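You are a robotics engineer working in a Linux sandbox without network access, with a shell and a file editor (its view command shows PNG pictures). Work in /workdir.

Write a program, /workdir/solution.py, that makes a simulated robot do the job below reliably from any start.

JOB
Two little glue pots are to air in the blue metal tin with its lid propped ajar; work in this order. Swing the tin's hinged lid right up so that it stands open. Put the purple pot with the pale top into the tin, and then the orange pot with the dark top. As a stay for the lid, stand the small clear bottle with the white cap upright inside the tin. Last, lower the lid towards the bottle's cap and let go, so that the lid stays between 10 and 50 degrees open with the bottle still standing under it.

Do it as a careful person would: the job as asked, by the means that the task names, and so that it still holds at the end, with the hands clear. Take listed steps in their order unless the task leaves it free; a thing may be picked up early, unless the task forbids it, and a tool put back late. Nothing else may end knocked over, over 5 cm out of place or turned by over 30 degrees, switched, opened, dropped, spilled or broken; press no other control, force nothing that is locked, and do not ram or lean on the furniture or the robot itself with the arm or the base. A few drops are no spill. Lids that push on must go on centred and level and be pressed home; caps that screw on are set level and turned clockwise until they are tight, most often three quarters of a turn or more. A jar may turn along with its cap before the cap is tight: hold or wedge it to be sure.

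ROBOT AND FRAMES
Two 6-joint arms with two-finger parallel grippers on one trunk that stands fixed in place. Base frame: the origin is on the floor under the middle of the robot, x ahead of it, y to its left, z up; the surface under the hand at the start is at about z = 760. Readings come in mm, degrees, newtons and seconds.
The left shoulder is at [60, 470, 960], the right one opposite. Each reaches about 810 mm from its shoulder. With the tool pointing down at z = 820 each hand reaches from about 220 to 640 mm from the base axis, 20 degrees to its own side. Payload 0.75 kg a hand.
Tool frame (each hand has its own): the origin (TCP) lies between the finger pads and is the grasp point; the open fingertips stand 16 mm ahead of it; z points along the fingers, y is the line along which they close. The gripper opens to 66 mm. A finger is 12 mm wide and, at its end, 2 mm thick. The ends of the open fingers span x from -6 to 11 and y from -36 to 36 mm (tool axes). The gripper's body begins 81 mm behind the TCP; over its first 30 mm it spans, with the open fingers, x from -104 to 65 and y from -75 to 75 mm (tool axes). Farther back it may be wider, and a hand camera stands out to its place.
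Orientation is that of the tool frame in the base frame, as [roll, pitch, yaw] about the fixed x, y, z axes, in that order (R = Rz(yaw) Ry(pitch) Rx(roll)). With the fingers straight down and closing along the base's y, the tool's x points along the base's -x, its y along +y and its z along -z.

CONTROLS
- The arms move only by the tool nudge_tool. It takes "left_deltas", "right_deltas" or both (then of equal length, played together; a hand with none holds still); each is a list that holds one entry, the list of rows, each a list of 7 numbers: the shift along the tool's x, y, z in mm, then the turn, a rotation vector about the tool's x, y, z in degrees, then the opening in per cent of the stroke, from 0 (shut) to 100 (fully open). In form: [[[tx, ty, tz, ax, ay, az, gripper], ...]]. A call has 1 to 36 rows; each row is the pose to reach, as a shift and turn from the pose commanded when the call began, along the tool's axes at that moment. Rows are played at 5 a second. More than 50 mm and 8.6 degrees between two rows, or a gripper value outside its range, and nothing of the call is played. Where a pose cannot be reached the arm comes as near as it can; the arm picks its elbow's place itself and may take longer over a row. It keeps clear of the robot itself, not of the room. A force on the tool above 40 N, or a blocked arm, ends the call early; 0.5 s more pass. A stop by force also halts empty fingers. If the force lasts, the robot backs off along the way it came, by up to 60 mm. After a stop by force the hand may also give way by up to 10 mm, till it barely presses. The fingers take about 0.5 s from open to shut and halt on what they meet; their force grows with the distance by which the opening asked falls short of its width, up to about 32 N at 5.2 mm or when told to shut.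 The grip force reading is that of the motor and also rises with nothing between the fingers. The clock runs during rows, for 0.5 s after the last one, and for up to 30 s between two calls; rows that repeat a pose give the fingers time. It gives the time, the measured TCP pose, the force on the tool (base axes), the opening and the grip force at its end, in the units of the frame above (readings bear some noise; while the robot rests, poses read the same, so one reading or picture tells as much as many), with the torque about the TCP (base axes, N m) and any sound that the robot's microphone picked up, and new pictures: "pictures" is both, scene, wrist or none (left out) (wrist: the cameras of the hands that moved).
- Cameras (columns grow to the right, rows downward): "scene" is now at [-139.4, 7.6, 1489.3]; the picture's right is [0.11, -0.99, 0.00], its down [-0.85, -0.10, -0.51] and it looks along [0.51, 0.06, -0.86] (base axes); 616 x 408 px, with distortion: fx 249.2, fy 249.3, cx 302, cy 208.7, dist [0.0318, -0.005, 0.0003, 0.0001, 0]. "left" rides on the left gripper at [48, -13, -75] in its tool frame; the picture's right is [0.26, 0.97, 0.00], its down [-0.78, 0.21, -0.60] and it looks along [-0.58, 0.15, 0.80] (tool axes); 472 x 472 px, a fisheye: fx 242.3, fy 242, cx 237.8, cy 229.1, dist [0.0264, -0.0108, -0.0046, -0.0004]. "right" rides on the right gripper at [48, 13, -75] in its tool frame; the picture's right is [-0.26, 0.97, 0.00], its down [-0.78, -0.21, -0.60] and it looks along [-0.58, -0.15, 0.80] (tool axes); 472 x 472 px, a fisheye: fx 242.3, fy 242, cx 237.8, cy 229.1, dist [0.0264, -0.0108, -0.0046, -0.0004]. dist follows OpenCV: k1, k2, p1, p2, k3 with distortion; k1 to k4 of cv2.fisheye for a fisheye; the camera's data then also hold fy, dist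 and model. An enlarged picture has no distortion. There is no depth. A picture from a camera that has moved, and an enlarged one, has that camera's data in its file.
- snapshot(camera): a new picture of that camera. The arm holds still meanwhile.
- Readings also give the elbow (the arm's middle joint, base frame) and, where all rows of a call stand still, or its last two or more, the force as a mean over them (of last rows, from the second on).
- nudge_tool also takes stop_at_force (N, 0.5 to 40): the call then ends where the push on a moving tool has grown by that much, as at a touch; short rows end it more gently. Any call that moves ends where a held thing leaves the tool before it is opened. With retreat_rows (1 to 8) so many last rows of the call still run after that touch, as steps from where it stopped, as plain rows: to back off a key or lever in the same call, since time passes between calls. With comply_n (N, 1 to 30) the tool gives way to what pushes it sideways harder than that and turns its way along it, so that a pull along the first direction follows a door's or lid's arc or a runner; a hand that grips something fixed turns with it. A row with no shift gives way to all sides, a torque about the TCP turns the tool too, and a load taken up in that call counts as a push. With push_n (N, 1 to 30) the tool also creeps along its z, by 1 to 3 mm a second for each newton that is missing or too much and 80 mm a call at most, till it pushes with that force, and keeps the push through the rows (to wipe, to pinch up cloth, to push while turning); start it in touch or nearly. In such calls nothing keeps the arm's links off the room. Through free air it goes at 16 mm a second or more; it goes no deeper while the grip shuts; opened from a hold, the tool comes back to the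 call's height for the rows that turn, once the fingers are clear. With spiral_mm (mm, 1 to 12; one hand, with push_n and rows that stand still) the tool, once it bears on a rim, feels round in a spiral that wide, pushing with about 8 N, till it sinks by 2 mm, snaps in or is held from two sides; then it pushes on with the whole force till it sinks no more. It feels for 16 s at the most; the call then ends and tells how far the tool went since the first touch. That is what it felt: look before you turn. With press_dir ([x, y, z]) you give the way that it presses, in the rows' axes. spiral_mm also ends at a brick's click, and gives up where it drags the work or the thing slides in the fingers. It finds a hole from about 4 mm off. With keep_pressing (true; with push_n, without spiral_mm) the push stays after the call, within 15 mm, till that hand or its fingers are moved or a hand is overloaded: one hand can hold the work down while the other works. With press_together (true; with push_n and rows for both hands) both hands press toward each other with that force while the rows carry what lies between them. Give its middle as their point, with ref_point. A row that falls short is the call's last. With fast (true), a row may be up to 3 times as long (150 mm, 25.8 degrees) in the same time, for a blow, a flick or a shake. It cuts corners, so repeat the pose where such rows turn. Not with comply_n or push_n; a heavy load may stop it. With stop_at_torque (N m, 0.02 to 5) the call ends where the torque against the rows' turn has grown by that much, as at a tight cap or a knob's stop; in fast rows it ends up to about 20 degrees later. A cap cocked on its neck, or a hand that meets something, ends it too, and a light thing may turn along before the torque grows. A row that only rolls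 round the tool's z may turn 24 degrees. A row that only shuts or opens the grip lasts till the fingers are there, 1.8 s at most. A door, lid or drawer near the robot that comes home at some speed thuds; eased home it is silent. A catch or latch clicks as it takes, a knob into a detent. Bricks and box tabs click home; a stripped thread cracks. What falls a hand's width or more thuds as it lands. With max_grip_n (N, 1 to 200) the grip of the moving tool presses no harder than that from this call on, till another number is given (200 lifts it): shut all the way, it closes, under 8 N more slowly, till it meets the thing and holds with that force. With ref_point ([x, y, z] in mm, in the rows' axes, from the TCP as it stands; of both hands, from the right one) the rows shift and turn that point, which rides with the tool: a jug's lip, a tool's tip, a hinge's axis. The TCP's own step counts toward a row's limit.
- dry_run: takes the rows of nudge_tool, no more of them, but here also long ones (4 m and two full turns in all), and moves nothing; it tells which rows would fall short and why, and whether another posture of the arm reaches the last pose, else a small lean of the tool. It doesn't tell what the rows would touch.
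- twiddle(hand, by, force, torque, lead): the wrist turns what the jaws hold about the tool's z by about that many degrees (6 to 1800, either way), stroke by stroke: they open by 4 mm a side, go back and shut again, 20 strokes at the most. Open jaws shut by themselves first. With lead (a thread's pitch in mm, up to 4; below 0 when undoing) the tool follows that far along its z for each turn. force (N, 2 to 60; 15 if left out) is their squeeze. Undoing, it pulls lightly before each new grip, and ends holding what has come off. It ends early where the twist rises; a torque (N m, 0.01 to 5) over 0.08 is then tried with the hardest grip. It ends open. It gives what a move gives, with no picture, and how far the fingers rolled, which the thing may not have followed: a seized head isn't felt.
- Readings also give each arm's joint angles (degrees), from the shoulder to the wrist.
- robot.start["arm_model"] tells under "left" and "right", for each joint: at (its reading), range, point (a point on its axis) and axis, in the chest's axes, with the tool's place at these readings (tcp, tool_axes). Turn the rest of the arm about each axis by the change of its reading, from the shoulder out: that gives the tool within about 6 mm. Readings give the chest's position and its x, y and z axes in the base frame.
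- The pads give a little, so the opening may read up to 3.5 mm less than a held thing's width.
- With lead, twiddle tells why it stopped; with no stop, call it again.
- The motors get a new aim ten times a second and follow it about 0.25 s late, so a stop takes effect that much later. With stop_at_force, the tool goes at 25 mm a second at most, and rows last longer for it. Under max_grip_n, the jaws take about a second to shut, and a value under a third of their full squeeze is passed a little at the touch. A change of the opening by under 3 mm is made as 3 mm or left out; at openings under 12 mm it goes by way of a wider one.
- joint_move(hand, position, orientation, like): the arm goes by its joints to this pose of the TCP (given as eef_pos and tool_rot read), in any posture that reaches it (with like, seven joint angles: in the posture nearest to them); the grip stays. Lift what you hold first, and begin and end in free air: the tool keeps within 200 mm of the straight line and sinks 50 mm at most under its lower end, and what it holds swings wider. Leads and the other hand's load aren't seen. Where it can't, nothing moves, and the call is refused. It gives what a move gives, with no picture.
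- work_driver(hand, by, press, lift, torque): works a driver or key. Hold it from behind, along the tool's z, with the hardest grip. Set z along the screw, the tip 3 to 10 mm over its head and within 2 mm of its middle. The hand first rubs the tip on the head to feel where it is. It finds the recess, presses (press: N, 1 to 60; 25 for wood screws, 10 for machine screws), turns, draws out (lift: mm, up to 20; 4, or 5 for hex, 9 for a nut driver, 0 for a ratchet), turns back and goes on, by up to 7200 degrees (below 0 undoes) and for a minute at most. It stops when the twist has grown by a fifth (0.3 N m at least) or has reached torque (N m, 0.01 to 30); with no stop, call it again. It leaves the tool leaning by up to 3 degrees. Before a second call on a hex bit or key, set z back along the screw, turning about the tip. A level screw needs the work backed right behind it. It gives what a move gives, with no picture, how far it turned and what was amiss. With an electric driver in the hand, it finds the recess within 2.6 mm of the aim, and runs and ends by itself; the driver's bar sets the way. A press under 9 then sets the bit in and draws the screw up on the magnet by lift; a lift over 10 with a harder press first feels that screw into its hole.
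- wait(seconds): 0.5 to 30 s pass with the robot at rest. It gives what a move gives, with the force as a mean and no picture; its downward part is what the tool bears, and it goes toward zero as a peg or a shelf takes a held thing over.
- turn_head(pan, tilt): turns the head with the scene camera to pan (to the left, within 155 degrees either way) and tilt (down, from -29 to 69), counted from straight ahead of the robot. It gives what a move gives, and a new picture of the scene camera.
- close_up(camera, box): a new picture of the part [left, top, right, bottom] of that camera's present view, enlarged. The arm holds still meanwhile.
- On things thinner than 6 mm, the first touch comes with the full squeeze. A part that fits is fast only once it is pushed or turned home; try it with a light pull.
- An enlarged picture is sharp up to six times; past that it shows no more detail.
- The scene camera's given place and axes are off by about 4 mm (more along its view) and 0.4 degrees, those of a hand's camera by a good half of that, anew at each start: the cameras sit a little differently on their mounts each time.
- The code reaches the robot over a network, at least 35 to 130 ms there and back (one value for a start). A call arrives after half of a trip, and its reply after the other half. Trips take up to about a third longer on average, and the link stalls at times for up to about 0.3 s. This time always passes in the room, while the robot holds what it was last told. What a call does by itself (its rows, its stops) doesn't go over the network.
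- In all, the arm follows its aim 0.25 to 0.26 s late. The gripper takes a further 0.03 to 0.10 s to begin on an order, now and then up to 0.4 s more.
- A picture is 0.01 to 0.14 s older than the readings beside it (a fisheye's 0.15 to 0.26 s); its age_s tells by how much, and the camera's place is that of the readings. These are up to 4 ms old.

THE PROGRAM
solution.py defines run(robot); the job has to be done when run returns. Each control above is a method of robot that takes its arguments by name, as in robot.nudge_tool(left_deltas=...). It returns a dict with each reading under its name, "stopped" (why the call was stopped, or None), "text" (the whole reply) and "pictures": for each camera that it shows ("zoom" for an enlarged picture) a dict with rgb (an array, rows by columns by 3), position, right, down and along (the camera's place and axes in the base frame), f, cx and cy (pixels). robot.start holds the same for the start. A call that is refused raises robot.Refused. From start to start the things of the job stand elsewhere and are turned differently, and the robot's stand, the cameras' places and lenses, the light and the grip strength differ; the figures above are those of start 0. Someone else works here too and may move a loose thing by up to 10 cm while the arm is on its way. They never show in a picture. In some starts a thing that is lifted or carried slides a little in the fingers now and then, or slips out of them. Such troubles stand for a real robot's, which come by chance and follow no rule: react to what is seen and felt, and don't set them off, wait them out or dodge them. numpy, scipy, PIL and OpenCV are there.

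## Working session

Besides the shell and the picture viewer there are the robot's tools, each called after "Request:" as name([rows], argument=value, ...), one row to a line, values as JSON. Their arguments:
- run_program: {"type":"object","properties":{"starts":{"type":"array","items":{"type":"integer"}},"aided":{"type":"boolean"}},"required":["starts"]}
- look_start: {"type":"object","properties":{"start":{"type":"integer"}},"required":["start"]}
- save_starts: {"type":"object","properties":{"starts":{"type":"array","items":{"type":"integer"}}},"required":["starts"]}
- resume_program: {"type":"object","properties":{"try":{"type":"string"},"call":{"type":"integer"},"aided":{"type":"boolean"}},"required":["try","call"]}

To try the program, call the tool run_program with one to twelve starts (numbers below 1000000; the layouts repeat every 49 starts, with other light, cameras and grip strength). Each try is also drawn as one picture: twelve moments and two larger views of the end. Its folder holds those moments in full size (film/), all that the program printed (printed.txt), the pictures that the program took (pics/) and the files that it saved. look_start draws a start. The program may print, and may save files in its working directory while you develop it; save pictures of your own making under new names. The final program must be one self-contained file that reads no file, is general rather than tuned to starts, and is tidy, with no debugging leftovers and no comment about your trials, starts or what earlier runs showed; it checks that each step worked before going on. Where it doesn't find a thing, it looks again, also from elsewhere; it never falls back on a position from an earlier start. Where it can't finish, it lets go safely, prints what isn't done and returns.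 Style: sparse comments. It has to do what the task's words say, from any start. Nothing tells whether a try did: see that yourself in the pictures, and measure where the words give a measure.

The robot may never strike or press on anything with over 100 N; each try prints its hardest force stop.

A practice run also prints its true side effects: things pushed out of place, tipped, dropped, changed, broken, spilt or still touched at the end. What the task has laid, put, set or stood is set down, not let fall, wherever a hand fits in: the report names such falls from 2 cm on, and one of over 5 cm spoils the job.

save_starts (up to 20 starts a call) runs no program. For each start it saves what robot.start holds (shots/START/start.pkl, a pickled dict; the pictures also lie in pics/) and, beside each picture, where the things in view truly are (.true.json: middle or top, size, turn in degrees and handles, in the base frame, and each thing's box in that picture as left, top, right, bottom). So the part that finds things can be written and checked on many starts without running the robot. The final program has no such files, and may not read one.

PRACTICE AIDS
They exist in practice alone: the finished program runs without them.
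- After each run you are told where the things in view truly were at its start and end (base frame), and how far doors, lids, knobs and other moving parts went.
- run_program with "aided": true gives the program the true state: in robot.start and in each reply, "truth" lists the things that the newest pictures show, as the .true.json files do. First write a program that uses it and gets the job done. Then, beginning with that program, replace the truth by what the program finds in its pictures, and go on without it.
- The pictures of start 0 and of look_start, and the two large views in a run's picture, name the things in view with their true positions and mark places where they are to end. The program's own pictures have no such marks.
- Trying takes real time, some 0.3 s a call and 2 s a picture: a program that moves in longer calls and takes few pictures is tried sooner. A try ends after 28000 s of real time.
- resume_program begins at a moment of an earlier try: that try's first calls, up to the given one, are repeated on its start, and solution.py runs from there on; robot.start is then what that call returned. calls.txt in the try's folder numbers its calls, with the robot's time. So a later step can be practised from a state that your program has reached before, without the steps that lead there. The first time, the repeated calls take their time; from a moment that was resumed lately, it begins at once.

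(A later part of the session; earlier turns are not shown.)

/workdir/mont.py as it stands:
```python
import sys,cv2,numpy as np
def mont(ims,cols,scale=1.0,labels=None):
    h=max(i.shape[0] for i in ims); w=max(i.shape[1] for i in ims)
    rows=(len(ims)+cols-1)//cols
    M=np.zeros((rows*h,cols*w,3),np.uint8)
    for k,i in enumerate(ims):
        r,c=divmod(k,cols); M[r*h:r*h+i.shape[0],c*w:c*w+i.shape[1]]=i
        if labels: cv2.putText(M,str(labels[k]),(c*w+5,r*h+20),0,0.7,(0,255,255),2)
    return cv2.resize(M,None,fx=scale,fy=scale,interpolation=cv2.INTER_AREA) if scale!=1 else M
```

Request:
run_program(starts=[3], aided=true)

```text
start 3: the program crashed; ended at 1 s after 1 calls; force stops 0; side effects: none; picture: runs/004_start3/film.png
truly, at the start (base frame, mm): cash tin lid middle [427.0, -89.0, 832.0], turned to -0.0 degrees (shut 0.0, open 105.0); uv glue pot middle [395.0, -422.0, 769.0], turned 71.0 degrees; cash tin middle [428.0, -89.0, 795.0], turned -96.0 degrees; frame glue pot middle [391.0, -257.0, 769.0], turned 43.0 degrees; alcohol bottle middle [392.0, 73.0, 808.0], turned 73.0 degrees; uv curing lamp plug middle [565.0, 470.0, 802.0], turned 90.0 degrees; opening pick middle [402.0, 600.0, 760.0], turned 90.0 degrees; wireless charging pad plug middle [565.0, 320.0, 802.0], turned 90.0 degrees; nylon spudger middle [330.0, 600.0, 762.0], turned 90.0 degrees; ultrasonic bath plug middle [565.0, 660.0, 802.0], turned 90.0 degrees; opening pick middle [402.0, 660.0, 760.0], turned 90.0 degrees; uv curing lamp cord middle [637.0, 434.0, 778.0]; lid middle [392.0, 73.0, 852.0], turned 73.0 degrees; ultrasonic bath cord middle [649.0, 621.0, 777.0]
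truly, at the end (base frame, mm): cash tin lid middle [427.0, -89.0, 832.0], turned to -0.0 degrees (shut 0.0, open 105.0); uv glue pot middle [395.0, -422.0, 769.0], turned 71.0 degrees; cash tin middle [428.0, -89.0, 795.0], turned -96.0 degrees; frame glue pot middle [391.0, -257.0, 769.0], turned 43.0 degrees; alcohol bottle middle [392.0, 73.0, 808.0], turned 73.0 degrees; uv curing lamp plug middle [565.0, 470.0, 802.0], turned 90.0 degrees; opening pick middle [402.0, 600.0, 760.0], turned 90.0 degrees; wireless charging pad plug middle [565.0, 320.0, 802.0], turned 90.0 degrees; nylon spudger middle [330.0, 600.0, 762.0], turned 90.0 degrees; ultrasonic bath plug middle [565.0, 660.0, 802.0], turned 90.0 degrees; opening pick middle [402.0, 660.0, 760.0], turned 90.0 degrees; uv curing lamp cord middle [637.0, 434.0, 778.0]; lid middle [392.0, 73.0, 852.0], turned 73.0 degrees; ultrasonic bath cord middle [649.0, 621.0, 777.0]
truly, parts that move: cash tin lid turns from 0 (shut) to 105 (open) degrees: -0 at the start, -0 to -0 on the way, -0 at the end
: [427.0, -89.0, 832.0], 'handles': [[336.0, -79.0, 832.0]], 'moves': 'turns', 'axis': [0.11, 0.99, 0.0], 'pivot': [515.0, -98.0, 831.0], 'now': -0.0, 'shut_open': [0.0, 105.0]}, {'name': 'uv glue pot', 'centre': [395.0, -422.0, 769.0], 'size': [34.0, 34.0, 18.0], 'yaw': 71.0, 'tilt': 0, 'foot_top_z': [760.0, 778.0]}, {'name': 'cash tin', 'centre': [428.0, -89.0, 795.0], 'size': [240.0, 170.0, 70.0], 'yaw': -96.0, 'tilt': 0, 'foot_top_z': [760.0, 830.0]}, {'name': 'frame glue pot', 'centre': [391.0, -257.0, 769.0], 'size': [34.0, 34.0, 18.0], 'yaw': 43.0, 'tilt': 0, 'foot_top_z': [760.0, 778.0]}, {'name': 'alcohol bottle', 'centre': [392.0, 73.0, 808.0], 'size': [34.0, 34.0, 96.0], 'yaw': 73.0, 'tilt': 0, 'foot_top_z':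 [760.0, 856.0]}, {'name': 'uv curing lamp plug', 'centre': [565.0, 470.0, 802.0], 'size': [36.0, 40.0, 43.0], 'yaw': 90.0, 'tilt': 0, 'foot_top_z': [780.0, 823.0]}, {'name': 'opening pick', 'centre': [402.0, 600.0, 760.0], 'size': [28.0, 29.0, 1.0], 'yaw': 90.0, 'tilt': 0, 'foot_top_z': [760.0, 761.0]}, {'name': 'wireless charging pad plug', 'centre': [565.0, 320.0, 802.0], 'size': [36.0, 40.0, 43.0], 'yaw': 90.0, 'tilt': 0, 'foot_top_z': [780.0, 823.0]}, {'name': 'nylon spudger', 'centre': [330.0, 600.0, 762.0], 'size': [150.0, 6.0, 5.0], 'yaw': 90.0, 'tilt': 0, 'foot_top_z': [760.0, 765.0]}, {'name': 'ultrasonic bath plug', 'centre': [565.0, 660.0, 802.0], 'size': [36.0, 40.0, 43.0], 'yaw': 90.0, 'tilt': 0, 'foot_top_z': [780.0, 823.0]}, {'name': 'opening pick', 'centre': [402.0, 660.0, 760.0], 'size': [28.0, 29.0, 1.0], 'yaw': 90.0, 'tilt': 0, 'foot_top_z': [760.0, 761.0]}, {'name': 'uv curing lamp cord', 'centre': [637.0, 434.0, 778.0], 'corners': [[595.0, 470.0, 813.0], [687.0, 365.0, 767.0], [687.0, 365.0, 767.0], [627.0, 476.0, 780.0]], 'top_z': 820.0}, {'name': 'lid', 'centre': [392.0, 73.0, 852.0], 'size': [23.0, 23.0, 14.0], 'yaw': 73.0, 'tilt': 0, 'foot_top_z': [845.0, 859.0]}, {'name': 'ultrasonic bath cord', 'centre': [649.0, 621.0, 777.0], 'corners': [[595.0, 660.0, 813.0], [717.0, 555.0, 770.0], [717.0, 555.0, 770.0], [625.0, 666.0, 781.0]], 'top_z': 820.0}]
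Traceback (most recent call last):
  File "solution.py", line 11, in run
    b=T[n]['box']; c=((b[0]+b[2])/2,(b[1]+b[3])/2)
      ~~~~^^^^^^^
KeyError: 'box'
```

```bash
cd /workdir; cat > solution.py <<'E'
import numpy as np
def proj(p,P):
    d=np.array(P)-p['position']
    x,y,z=d@p['right'],d@p['down'],d@p['along']
    return p['cx']+p['f']*x/z,p['cy']+p['f']*y/z
def run(robot):
    r=robot.turn_head(pan=-5,tilt=55)
    print(r['text'])
    T={t['name']:t for t in r['truth']}
    p=r['pictures']['scene']
    for n,h in (('cash tin',55),('uv glue pot',20),('frame glue pot',20),('alcohol bottle',25)):
        c=proj(p,T[n]['centre'])
        r=robot.close_up(camera='scene',box=[int(c[0]-h),int(c[1]-h),int(c[0]+h),int(c[1]+h)])
        print({k:(v.shape if k=='rgb' else v) for k,v in r['pictures']['zoom'].items()})
    r=robot.close_up(camera='right',box=[240,50,440,250])
    print(r['text']); print({k:(v.shape if k=='rgb' else v) for k,v in r['pictures']['zoom'].items()})
E
```

```text
(no output)
```

Request:
run_program(starts=[3], aided=true)

```text
start 3: the program ran to its end; ended at 2 s after 6 calls; force stops 0; side effects: none; picture: runs/005_start3/film.png
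truly, at the start (base frame, mm): cash tin lid middle [427.0, -89.0, 832.0], turned to -0.0 degrees (shut 0.0, open 105.0); uv glue pot middle [395.0, -422.0, 769.0], turned 71.0 degrees; cash tin middle [428.0, -89.0, 795.0], turned -96.0 degrees; frame glue pot middle [391.0, -257.0, 769.0], turned 43.0 degrees; alcohol bottle middle [392.0, 73.0, 808.0], turned 73.0 degrees; uv curing lamp plug middle [565.0, 470.0, 802.0], turned 90.0 degrees; opening pick middle [402.0, 600.0, 760.0], turned 90.0 degrees; wireless charging pad plug middle [565.0, 320.0, 802.0], turned 90.0 degrees; nylon spudger middle [330.0, 600.0, 762.0], turned 90.0 degrees; ultrasonic bath plug middle [565.0, 660.0, 802.0], turned 90.0 degrees; opening pick middle [402.0, 660.0, 760.0], turned 90.0 degrees; uv curing lamp cord middle [637.0, 434.0, 778.0]; lid middle [392.0, 73.0, 852.0], turned 73.0 degrees; ultrasonic bath cord middle [649.0, 621.0, 777.0]
truly, at the end (base frame, mm): cash tin lid middle [427.0, -89.0, 832.0], turned to -0.0 degrees (shut 0.0, open 105.0); uv glue pot middle [395.0, -422.0, 769.0], turned 71.0 degrees; cash tin middle [428.0, -89.0, 795.0], turned -96.0 degrees; frame glue pot middle [391.0, -257.0, 769.0], turned 43.0 degrees; alcohol bottle middle [392.0, 73.0, 808.0], turned 73.0 degrees; uv curing lamp plug middle [565.0, 470.0, 802.0], turned 90.0 degrees; opening pick middle [402.0, 600.0, 760.0], turned 90.0 degrees; wireless charging pad plug middle [565.0, 320.0, 802.0], turned 90.0 degrees; nylon spudger middle [330.0, 600.0, 762.0], turned 90.0 degrees; ultrasonic bath plug middle [565.0, 660.0, 802.0], turned 90.0 degrees; opening pick middle [402.0, 660.0, 760.0], turned 90.0 degrees; uv curing lamp cord middle [637.0, 434.0, 778.0]; lid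 middle [392.0, 73.0, 852.0], turned 73.0 degrees; ultrasonic bath cord middle [649.0, 621.0, 777.0]
truly, parts that move: cash tin lid turns from 0 (shut) to 105 (open) degrees: -0 at the start, -0 to -0 on the way, -0 at the end
time_s: 1.3
left_eef_pos: [397.2, 469.4, 1114.0]
left_tool_rot: [179.9, -0.6, -179.9]
left_force: [2.8, -0.3, 3.3]
left_wrist_torque: [-0.05, 0.16, 0.0]
left_grip_width: 65.9
left_gripper_force: 0.1
left_joint angles: [0.1, -3.1, 0.0, 83.2, -0.1, 100.4, 0.1]
left_elbow: [103.0, 470.1, 1263.0]
right_eef_pos: [311.3, -279.9, 1118.1]
right_tool_rot: [-179.8, -0.4, -180.0]
right_force: [-5.8, -3.8, -7.4]
right_wrist_torque: [0.22, -0.4, -0.05]
right_grip_width: 65.9
right_gripper_force: 0.0
right_joint angles: [37.1, -7.2, 0.0, 87.0, 0.1, 100.6, 37.0]
right_elbow: [76.9, -457.1, 1265.1]
chest position: [0.0, -0.1, 960.1]
chest axes: [[1.0, 0.0, 0.0], [0.0, 1.0, 0.0], [0.0, 0.0, 1.0]]
head pan, tilt: [-5.0, 55.0]
{'position': array([-134.5,   -6.3, 1494.6]), 'right': array([-0.0873, -0.9962,  0.    ]), 'down': array([-0.8159,  0.0715, -0.5737]), 'along': array([ 0.5715, -0.0501, -0.8191]), 'f': 946.4, 'cx': 274.4, 'cy': 275.0, 'age_s': 0.044, 'rgb': (411, 616, 3)}
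{'position': array([-134.5,   -6.3, 1494.6]), 'right': array([-0.0873, -0.9962,  0.    ]), 'down': array([-0.8159,  0.0715, -0.5737]), 'along': array([ 0.5715, -0.0501, -0.8191]), 'f': 2611.7, 'cx': -729.5, 'cy': 335.9, 'age_s': 0.047, 'rgb': (411, 616, 3)}
{'position': array([-134.5,   -6.3, 1494.6]), 'right': array([-0.0873, -0.9962,  0.    ]), 'down': array([-0.8159,  0.0715, -0.5737]), 'along': array([ 0.5715, -0.0501, -0.8191]), 'f': 2601.2, 'cx': -266.8, 'cy': 294.9, 'age_s': 0.054, 'rgb': (411, 616, 3)}
{'position': array([-134.5,   -6.3, 1494.6]), 'right': array([-0.0873, -0.9962,  0.    ]), 'down': array([-0.8159,  0.0715, -0.5737]), 'along': array([ 0.5715, -0.0501, -0.8191]), 'f': 2078.4, 'cx': 611.2, 'cy': 285.1, 'age_s': 0.027, 'rgb': (411, 616, 3)}
1.31 times; it has an f, cx and cy of its own
{'position': array([ 264. , -267.3, 1193.8]), 'right': array([ 0.2557,  0.9667, -0.0047]), 'down': array([ 0.7796, -0.2033,  0.5925]), 'along': array([ 0.5718, -0.1552, -0.8056]), 'f': 316.7, 'cx': -3.1, 'cy': 428.5, 'age_s': 0.168, 'rgb': (472, 472, 3)}
```

```bash
cd /workdir; ls -R runs/005_start3; cat runs/005_start3/calls.txt; python3 -c "
from mont import *
import glob
F=sorted(glob.glob('runs/005_start3/pics/*zoom*.png'));print(F)
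cv2.imwrite('pics/m1.png',mont([cv2.imread(f) for f in F],3,1))
"
```

```text
runs/005_start3:
calls.txt
film
film.png
pics
printed.txt
solution.py

runs/005_start3/film:
00_0s.png
01_0s.png
02_0s.png
03_1s.png
04_1s.png
05_1s.png
06_1s.png
07_1s.png
08_1s.png
09_2s.png
10_2s.png
11_2s.png

runs/005_start3/pics:
000_left.json
000_left.png
000_right.json
000_right.png
000_scene.json
000_scene.png
001_scene.json
001_scene.png
002_zoom.json
002_zoom.png
003_zoom.json
003_zoom.png
004_zoom.json
004_zoom.png
005_zoom.json
005_zoom.png
006_zoom.json
006_zoom.png
1 1.3 s turn_head
2 1.4 s close_up
3 1.6 s close_up
4 1.7 s close_up
5 1.9 s close_up
6 2.0 s close_up
['runs/005_start3/pics/002_zoom.png', 'runs/005_start3/pics/003_zoom.png', 'runs/005_start3/pics/004_zoom.png', 'runs/005_start3/pics/005_zoom.png', 'runs/005_start3/pics/006_zoom.png']
```

View /workdir/pics/m1.png

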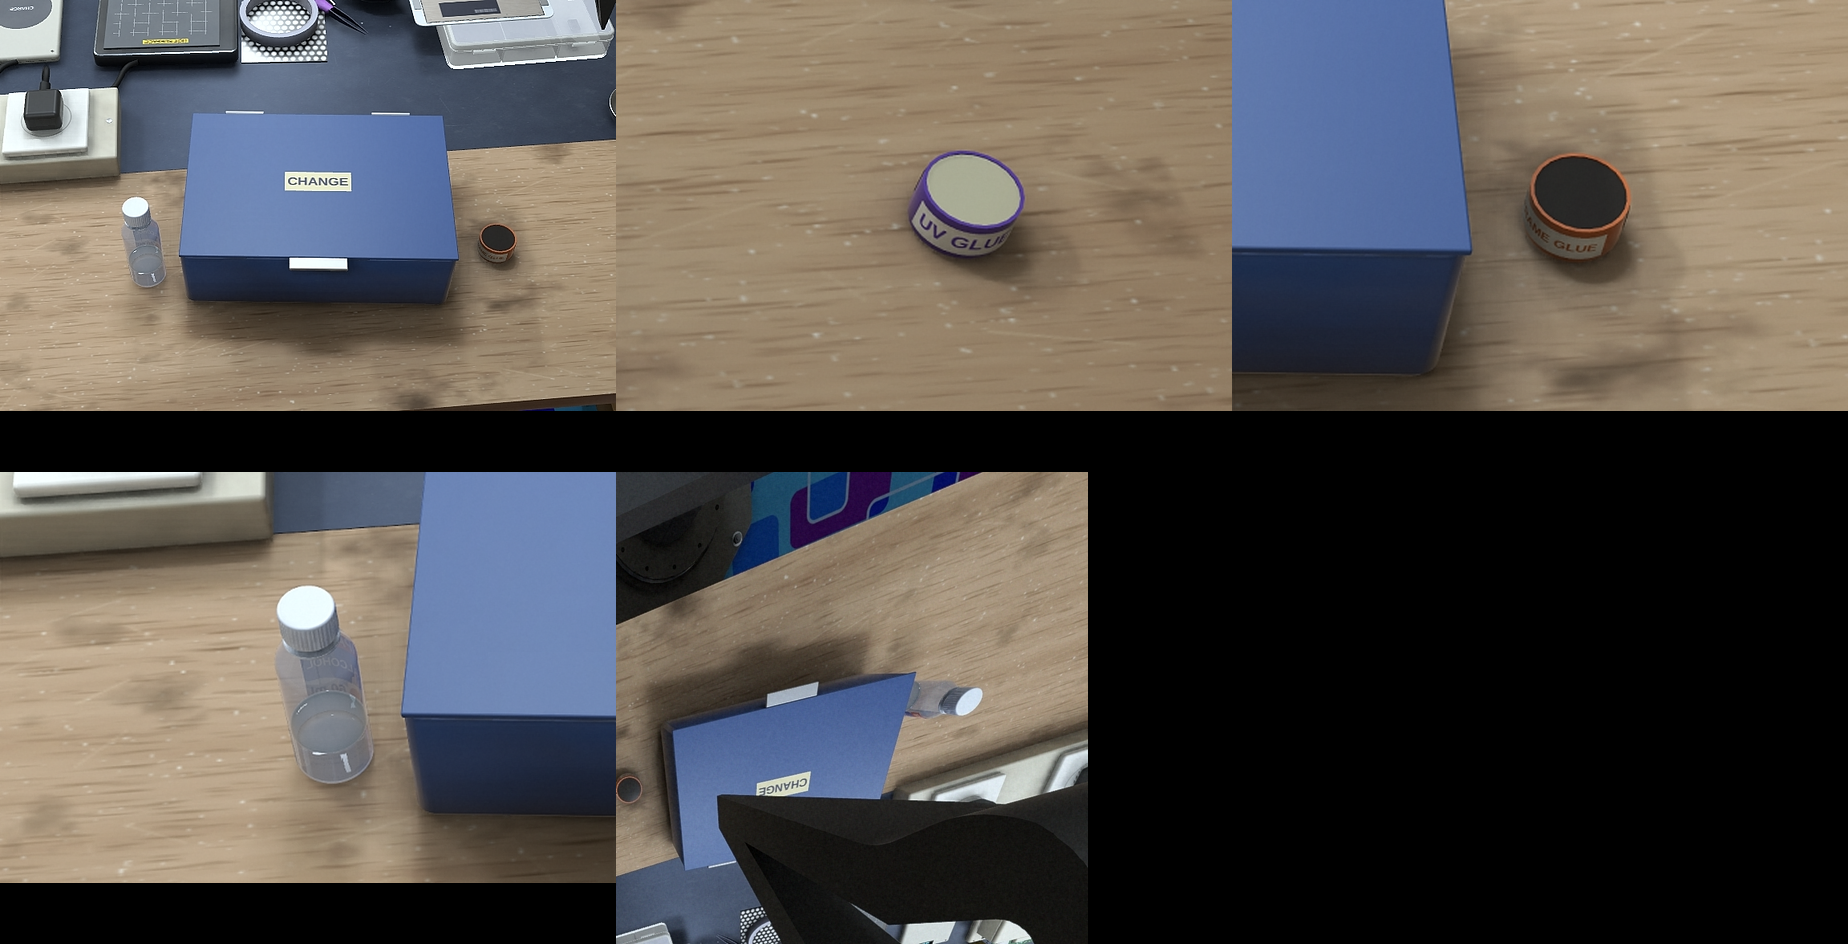

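View /workdir/runs/005_start3/film.png

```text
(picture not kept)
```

```bash
mkdir -p /workdir/dev && cd /workdir/dev && cat > base0.py <<'E'
import pickle
import numpy as np, cv2
from scipy.spatial.transform import Rotation as Rot
np.set_printoptions(precision=2,suppress=True,linewidth=200)
def pose(R,p):
    T=np.eye(4); T[:3,:3]=R; T[:3,3]=p; return T
def read_pose(r,h):
    return pose(Rot.from_euler('xyz',r[h+'_tool_rot'],degrees=True).as_matrix(),r[h+'_eef_pos'])
def diff(A,B):
    return np.r_[B[:3,3]-A[:3,3],np.degrees(Rot.from_matrix(B[:3,:3]@A[:3,:3].T).as_rotvec())]
def unit(v):
    v=np.array(v,float); return v/np.linalg.norm(v)
def frame(z,y):
    z=unit(z); y=unit(np.array(y)-z*(z@np.array(y))); return np.c_[np.cross(y,z),y,z]
def proj_pin(p,P):
    d=np.array(P)-p['position']
    x,y,z=d@p['right'],d@p['down'],d@p['along']
    return np.array([p['cx']+p['f']*x/z,p['cy']+p['f']*y/z])
class Rig:
    def __init__(s,robot):
        s.robot=robot; s.r=robot.start; s.log=[]
        s.cmd={h:read_pose(s.r,h) for h in('left','right')}
        s.grip={'left':100,'right':100}
    def rec(s,tag,r,**k):
        s.log.append(dict(tag=tag,r=r,cmd={h:v.copy() for h,v in s.cmd.items()},**k))
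        return r
    def save(s):
        pickle.dump(dict(start=s.robot.start,log=s.log),open('log.pkl','wb'))
    def path(s,h,Ts,grip=None,tag='',**k):
        if grip is not None: s.grip[h]=grip
        for i in range(0,len(Ts),36):
            C=s.cmd[h]; rows=[]
            for T in Ts[i:i+36]:
                D=np.linalg.inv(C)@T
                rows.append([*map(float,D[:3,3]),*map(float,np.degrees(Rot.from_matrix(D[:3,:3]).as_rotvec())),s.grip[h]])
            kk=dict(k)
            if i+36<len(Ts): kk.pop('pictures',None)
            r=s.robot.nudge_tool(**{h+'_deltas':[rows]},**kk)
            s.cmd[h]=Ts[i:i+36][-1].copy(); s.r=r
            s.rec(tag,r,hand=h)
            print(tag,h,'err',diff(s.cmd[h],read_pose(r,h)),'q',r[h+'_joint angles'],'F',r[h+'_force'],'w',r[h+'_grip_width'],r['stopped'] or '')
            if r['stopped']: print(r['text']); break
        return r
    def line(s,A,B,step=30,ang=6,hold=1):
        d=diff(A,B); n=max(1,int(np.ceil(max(np.linalg.norm(d[:3])/step,np.linalg.norm(d[3:])/ang))))
        return [pose(Rot.from_rotvec(np.radians(d[3:])*t).as_matrix()@A[:3,:3],A[:3,3]+d[:3]*t) for t in np.arange(1,n+1)/n]+[B]*hold
    def go(s,h,T,grip=None,step=30,ang=6,hold=1,**k):
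        return s.path(h,s.line(s.cmd[h],T,step,ang,hold),grip,**k)
    def zoom(s,P,half,tag='zoom'):
        p=s.scene; c=proj_pin(p,P)
        r=s.robot.close_up(camera='scene',box=[int(c[0]-half*1.5),int(c[1]-half),int(c[0]+half*1.5),int(c[1]+half)])
        return s.rec(tag,r)
    def head(s,pan,tilt):
        r=s.robot.turn_head(pan=pan,tilt=tilt); s.scene=r['pictures']['scene']; s.r=r
        return s.rec('head',r)
E
cat > e1.py <<'E'
def run(robot):
    g=Rig(robot)
    g.head(-8,55)
    for y in (-380,-80,200): g.zoom([400,y,760],48,'map')
    h='right'
    S=np.array([60,-470,960.])
    def P(x,y,z,tilt,roll):
        a=unit([x-S[0],y-S[1],0]); t=np.cross([0,0,1],a)
        R=frame(a*np.sin(np.radians(tilt))+np.array([0,0,-1])*np.cos(np.radians(tilt)),t)
        return pose(R@Rot.from_euler('z',roll,degrees=True).as_matrix(),[x,y,z])
    for a in [(330,-280,1000,0,0),(330,-280,900,0,0),(330,-280,830,0,0),(330,-280,900,0,0),(330,-280,900,0,60),(330,-280,900,0,-60),(330,-280,900,30,0),
              (380,-200,920,0,0),(420,-100,920,0,0),(420,-100,920,20,0),(480,-20,920,35,0),(480,-20,920,35,70),(420,-100,920,35,0),(300,-100,920,10,0),(300,-380,920,0,0),(400,-380,880,0,0),(330,-280,900,0,0)]:
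        g.go(h,P(*a),pictures='wrist',tag=str(a),hold=2)
    r=robot.wait(seconds=2); print(r['text'])
    g.zoom([330,-280,980],50,'grip')
    g.save()
E
cat base0.py e1.py > ../solution.py
```

```text
(no output)
```

Request:
run_program(starts=[3], aided=true)

```text
start 3: the program ran to its end; ended at 47 s after 23 calls; force stops 0; side effects: none; picture: runs/006_start3/film.png
truly, at the start (base frame, mm): cash tin lid middle [427.0, -89.0, 832.0], turned to -0.0 degrees (shut 0.0, open 105.0); uv glue pot middle [395.0, -422.0, 769.0], turned 71.0 degrees; cash tin middle [428.0, -89.0, 795.0], turned -96.0 degrees; frame glue pot middle [391.0, -257.0, 769.0], turned 43.0 degrees; alcohol bottle middle [392.0, 73.0, 808.0], turned 73.0 degrees; uv curing lamp plug middle [565.0, 470.0, 802.0], turned 90.0 degrees; opening pick middle [402.0, 600.0, 760.0], turned 90.0 degrees; wireless charging pad plug middle [565.0, 320.0, 802.0], turned 90.0 degrees; nylon spudger middle [330.0, 600.0, 762.0], turned 90.0 degrees; ultrasonic bath plug middle [565.0, 660.0, 802.0], turned 90.0 degrees; opening pick middle [402.0, 660.0, 760.0], turned 90.0 degrees; uv curing lamp cord middle [637.0, 434.0, 778.0]; lid middle [392.0, 73.0, 852.0], turned 73.0 degrees; ultrasonic bath cord middle [649.0, 621.0, 777.0]
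truly, at the end (base frame, mm): cash tin lid middle [427.0, -89.0, 832.0], turned to -0.0 degrees (shut 0.0, open 105.0); uv glue pot middle [395.0, -422.0, 769.0], turned 71.0 degrees; cash tin middle [428.0, -89.0, 795.0], turned -96.0 degrees; frame glue pot middle [391.0, -257.0, 769.0], turned 43.0 degrees; alcohol bottle middle [392.0, 73.0, 808.0], turned 73.0 degrees; steel screw dish middle [550.0, -450.0, 767.0], turned 90.0 degrees; uv curing lamp plug middle [565.0, 470.0, 802.0], turned 90.0 degrees; lid middle [392.0, 73.0, 852.0], turned 73.0 degrees; vibration motor middle [674.0, -290.0, 764.0], turned 61.0 degrees; opening pick middle [402.0, 600.0, 760.0], turned 90.0 degrees; wireless charging pad plug middle [565.0, 320.0, 802.0], turned 90.0 degrees; nylon spudger middle [330.0, 600.0, 762.0], turned 90.0 degrees; parts box lid middle [693.0, -349.0, 793.0], turned to -0.0 degrees (shut 0.0, open 150.0); white phone display middle [708.0, -303.0, 796.0], turned 90.0 degrees; parts box middle [695.0, -349.0, 772.0], turned 91.0 degrees; ultrasonic bath plug middle [565.0, 660.0, 802.0], turned 90.0 degrees
truly, parts that move: cash tin lid turns from 0 (shut) to 105 (open) degrees: -0 at the start, -0 to -0 on the way, -0 at the end; parts box lid turns from 0 (shut) to 150 (open) degrees: -0 at the start, -0 to -0 on the way, -0 at the end; purple tweezers leg turns from 0 (shut) to 1 (open) degrees: -0 at the start, -0 to -0 on the way, -0 at the end; blower bulb slides from 0 (shut) to 14 (open) mm: -0 at the start, -0 to -0 on the way, -0 at the end
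[-0.6   0.1  -5.1  -0.47  0.76 -0.04] q [35.2, 3.9, 0.0, 118.6, 0.0, 58.5, -59.9] F [8.8, 6.4, -1.3] w 65.9 
(330, -280, 900, 30, 0) right err [ 0.3   0.1  -2.6  -0.32  0.75  0.06] q [35.0, -10.4, 0.0, 140.7, 0.7, 20.5, -0.8] F [9.4, 5.2, -2.5] w 65.9 
(380, -200, 920, 0, 0) right err [-0.9  -0.5   0.8   0.04 -0.36  0.04] q [40.3, 15.7, 0.0, 96.2, -0.3, 67.9, 0.2] F [-12.1, -11.4, -2.8] w 65.9 
(420, -100, 920, 0, 0) right err [-0.7  -1.1   0.4  -0.14 -0.14 -0.18] q [45.8, 34.7, 0.0, 65.4, -0.2, 80.0, 0.2] F [-16.0, -17.6, -3.4] w 65.9 
(420, -100, 920, 20, 0) right err [  0.3   -0.7  -14.8   -1.7    1.26   0.02] q [45.8, 24.1, 0.0, 88.2, -0.3, 49.7, 0.1] F [13.6, 13.3, -2.2] w 65.9 
(480, -20, 920, 35, 0) right err [-0.9  -2.5  -1.8  -0.75  0.37 -0.15] q [47.0, 33.7, 0.0, 74.4, -0.4, 37.7, 0.3] F [-13.1, -14.7, -0.3] w 65.9 
(480, -20, 920, 35, 70) right err [ 0.   -0.5  -0.8  -0.47  0.03  0.14] q [47.0, 33.8, 0.0, 74.2, -0.2, 37.4, 69.8] F [-9.2, -10.0, 0.6] w 65.9 
(420, -100, 920, 35, 0) right err [  0.    -0.5  -13.7   -1.4    1.14  -0.4 ] q [45.9, 17.9, 0.0, 102.9, -1.0, 26.0, 1.2] F [12.7, 12.9, -2.9] w 65.9 
(300, -100, 920, 10, 0) right err [  0.    -3.2  -11.5   -1.59   0.68  -0.18] q [57.0, 15.5, 0.0, 99.5, -0.4, 56.7, 0.2] F [-1.6, -1.5, -8.5] w 65.9 
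(300, -380, 920, 0, 0) right err [ 2.3   0.9  -1.2   0.21  0.29  0.24] q [20.3, -11.5, 0.0, 131.0, 0.3, 60.8, -0.7] F [13.7, 4.3, -3.1] w 65.9 
(400, -380, 880, 0, 0) right err [-4.6   1.3   1.6   0.36  0.2   0.37] q [15.0, 7.7, 0.0, 116.3, 0.4, 56.1, -0.5] F [-12.2, -3.2, 1.6] w 65.9 
(330, -280, 900, 0, 0) right err [ 2.2  -1.   -5.8  -0.44  0.79  0.07] q [34.7, 4.2, 0.0, 118.2, 0.1, 58.6, -0.6] F [8.8, 5.4, -6.1] w 65.9 
time_s: 47.1
left_eef_pos: [396.8, 469.5, 1113.5]
left_tool_rot: [179.9, -0.6, 180.0]
left_force: [0.9, 0.4, -0.3]
left_mean force: [0.28, 0.06, 0.04]
left_wrist_torque: [0.01, 0.01, -0.01]
left_grip_width: 65.9
left_gripper_force: 0.1
left_joint angles: [0.2, -3.1, 0.0, 83.4, -0.1, 100.3, 0.1]
left_elbow: [103.0, 470.1, 1263.0]
right_eef_pos: [331.8, -281.1, 894.4]
right_tool_rot: [179.9, -1.0, -144.8]
right_force: [7.8, 4.9, -5.6]
right_mean force: [9.12, 5.21, -5.59]
right_wrist_torque: [0.24, -0.3, 0.04]
right_grip_width: 65.9
right_gripper_force: 0.1
right_joint angles: [34.7, 4.1, 0.0, 118.3, 0.1, 58.6, -0.6]
right_elbow: [127.0, -424.0, 1255.0]
chest position: [0.0, -0.1, 960.1]
chest axes: [[1.0, 0.0, 0.0], [0.0, 1.0, 0.0], [0.0, 0.0, 1.0]]
head pan, tilt: [-7.9, 55.1]
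```

```bash
cd /workdir; head -12 runs/006_start3/printed.txt; ls runs/006_start3 runs/006_start3/pics | head -70; python3 -c "
from mont import *
import glob
F=sorted(glob.glob('runs/006_start3/pics/*right.png'))[1:];print(len(F))
cv2.imwrite('pics/m1.png',mont([cv2.imread(f) for f in F[:16]],4,1))
F=sorted(glob.glob('runs/006_start3/pics/*zoom.png'))
cv2.imwrite('pics/m2.png',mont([cv2.imread(f) for f in F],2,1))
"
```

```text
(330, -280, 1000, 0, 0) right err [-0.6   1.3   5.8   0.26 -0.55 -0.03] q [35.4, -4.8, 0.0, 106.1, -0.1, 78.2, 0.3] F [-2.9, -1.4, 2.8] w 65.9 
(330, -280, 900, 0, 0) right err [ 1.6   1.    6.8   0.21 -0.47  0.17] q [35.2, 2.2, 0.0, 118.0, -0.1, 59.4, -0.1] F [2.5, 1.1, 7.0] w 65.9 
(330, -280, 830, 0, 0) right err [ 2.1   1.9   5.4   0.15 -0.38  0.27] q [35.3, 11.0, 0.0, 123.0, -0.2, 45.7, 0.0] F [1.1, -0.5, 6.0] w 65.9 
(330, -280, 900, 0, 0) right err [-3.   -1.1  -7.8  -1.01  1.25  0.27] q [35.3, 4.1, 0.0, 118.8, -0.1, 58.7, -0.1] F [1.0, 0.1, -8.8] w 65.9 
(330, -280, 900, 0, 60) right err [-1.5  -0.8  -5.8  -0.84  1.05  0.07] q [35.2, 4.0, 0.0, 118.6, 0.0, 58.8, 59.9] F [7.6, 5.2, -4.2] w 65.9 
(330, -280, 900, 0, -60) right err [-0.6   0.1  -5.1  -0.47  0.76 -0.04] q [35.2, 3.9, 0.0, 118.6, 0.0, 58.5, -59.9] F [8.8, 6.4, -1.3] w 65.9 
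(330, -280, 900, 30, 0) right err [ 0.3   0.1  -2.6  -0.32  0.75  0.06] q [35.0, -10.4, 0.0, 140.7, 0.7, 20.5, -0.8] F [9.4, 5.2, -2.5] w 65.9 
(380, -200, 920, 0, 0) right err [-0.9  -0.5   0.8   0.04 -0.36  0.04] q [40.3, 15.7, 0.0, 96.2, -0.3, 67.9, 0.2] F [-12.1, -11.4, -2.8] w 65.9 
(420, -100, 920, 0, 0) right err [-0.7  -1.1   0.4  -0.14 -0.14 -0.18] q [45.8, 34.7, 0.0, 65.4, -0.2, 80.0, 0.2] F [-16.0, -17.6, -3.4] w 65.9 
(420, -100, 920, 20, 0) right err [  0.3   -0.7  -14.8   -1.7    1.26   0.02] q [45.8, 24.1, 0.0, 88.2, -0.3, 49.7, 0.1] F [13.6, 13.3, -2.2] w 65.9 
(480, -20, 920, 35, 0) right err [-0.9  -2.5  -1.8  -0.75  0.37 -0.15] q [47.0, 33.7, 0.0, 74.4, -0.4, 37.7, 0.3] F [-13.1, -14.7, -0.3] w 65.9 
(480, -20, 920, 35, 70) right err [ 0.   -0.5  -0.8  -0.47  0.03  0.14] q [47.0, 33.8, 0.0, 74.2, -0.2, 37.4, 69.8] F [-9.2, -10.0, 0.6] w 65.9 
runs/006_start3:
calls.txt
film
film.png
log.pkl
pics
printed.txt
solution.py

runs/006_start3/pics:
000_left.json
000_left.png
000_right.json
000_right.png
000_scene.json
000_scene.png
001_scene.json
001_scene.png
002_zoom.json
002_zoom.png
003_zoom.json
003_zoom.png
004_zoom.json
004_zoom.png
005_right.json
005_right.png
006_right.json
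006_right.png
007_right.json
007_right.png
009_right.json
009_right.png
010_right.json
010_right.png
011_right.json
011_right.png
013_right.json
013_right.png
014_right.json
014_right.png
016_right.json
016_right.png
017_right.json
017_right.png
018_right.json
018_right.png
020_right.json
020_right.png
021_right.json
021_right.png
023_right.json
023_right.png
024_right.json
024_right.png
026_right.json
026_right.png
027_right.json
027_right.png
030_zoom.json
030_zoom.png
17
```

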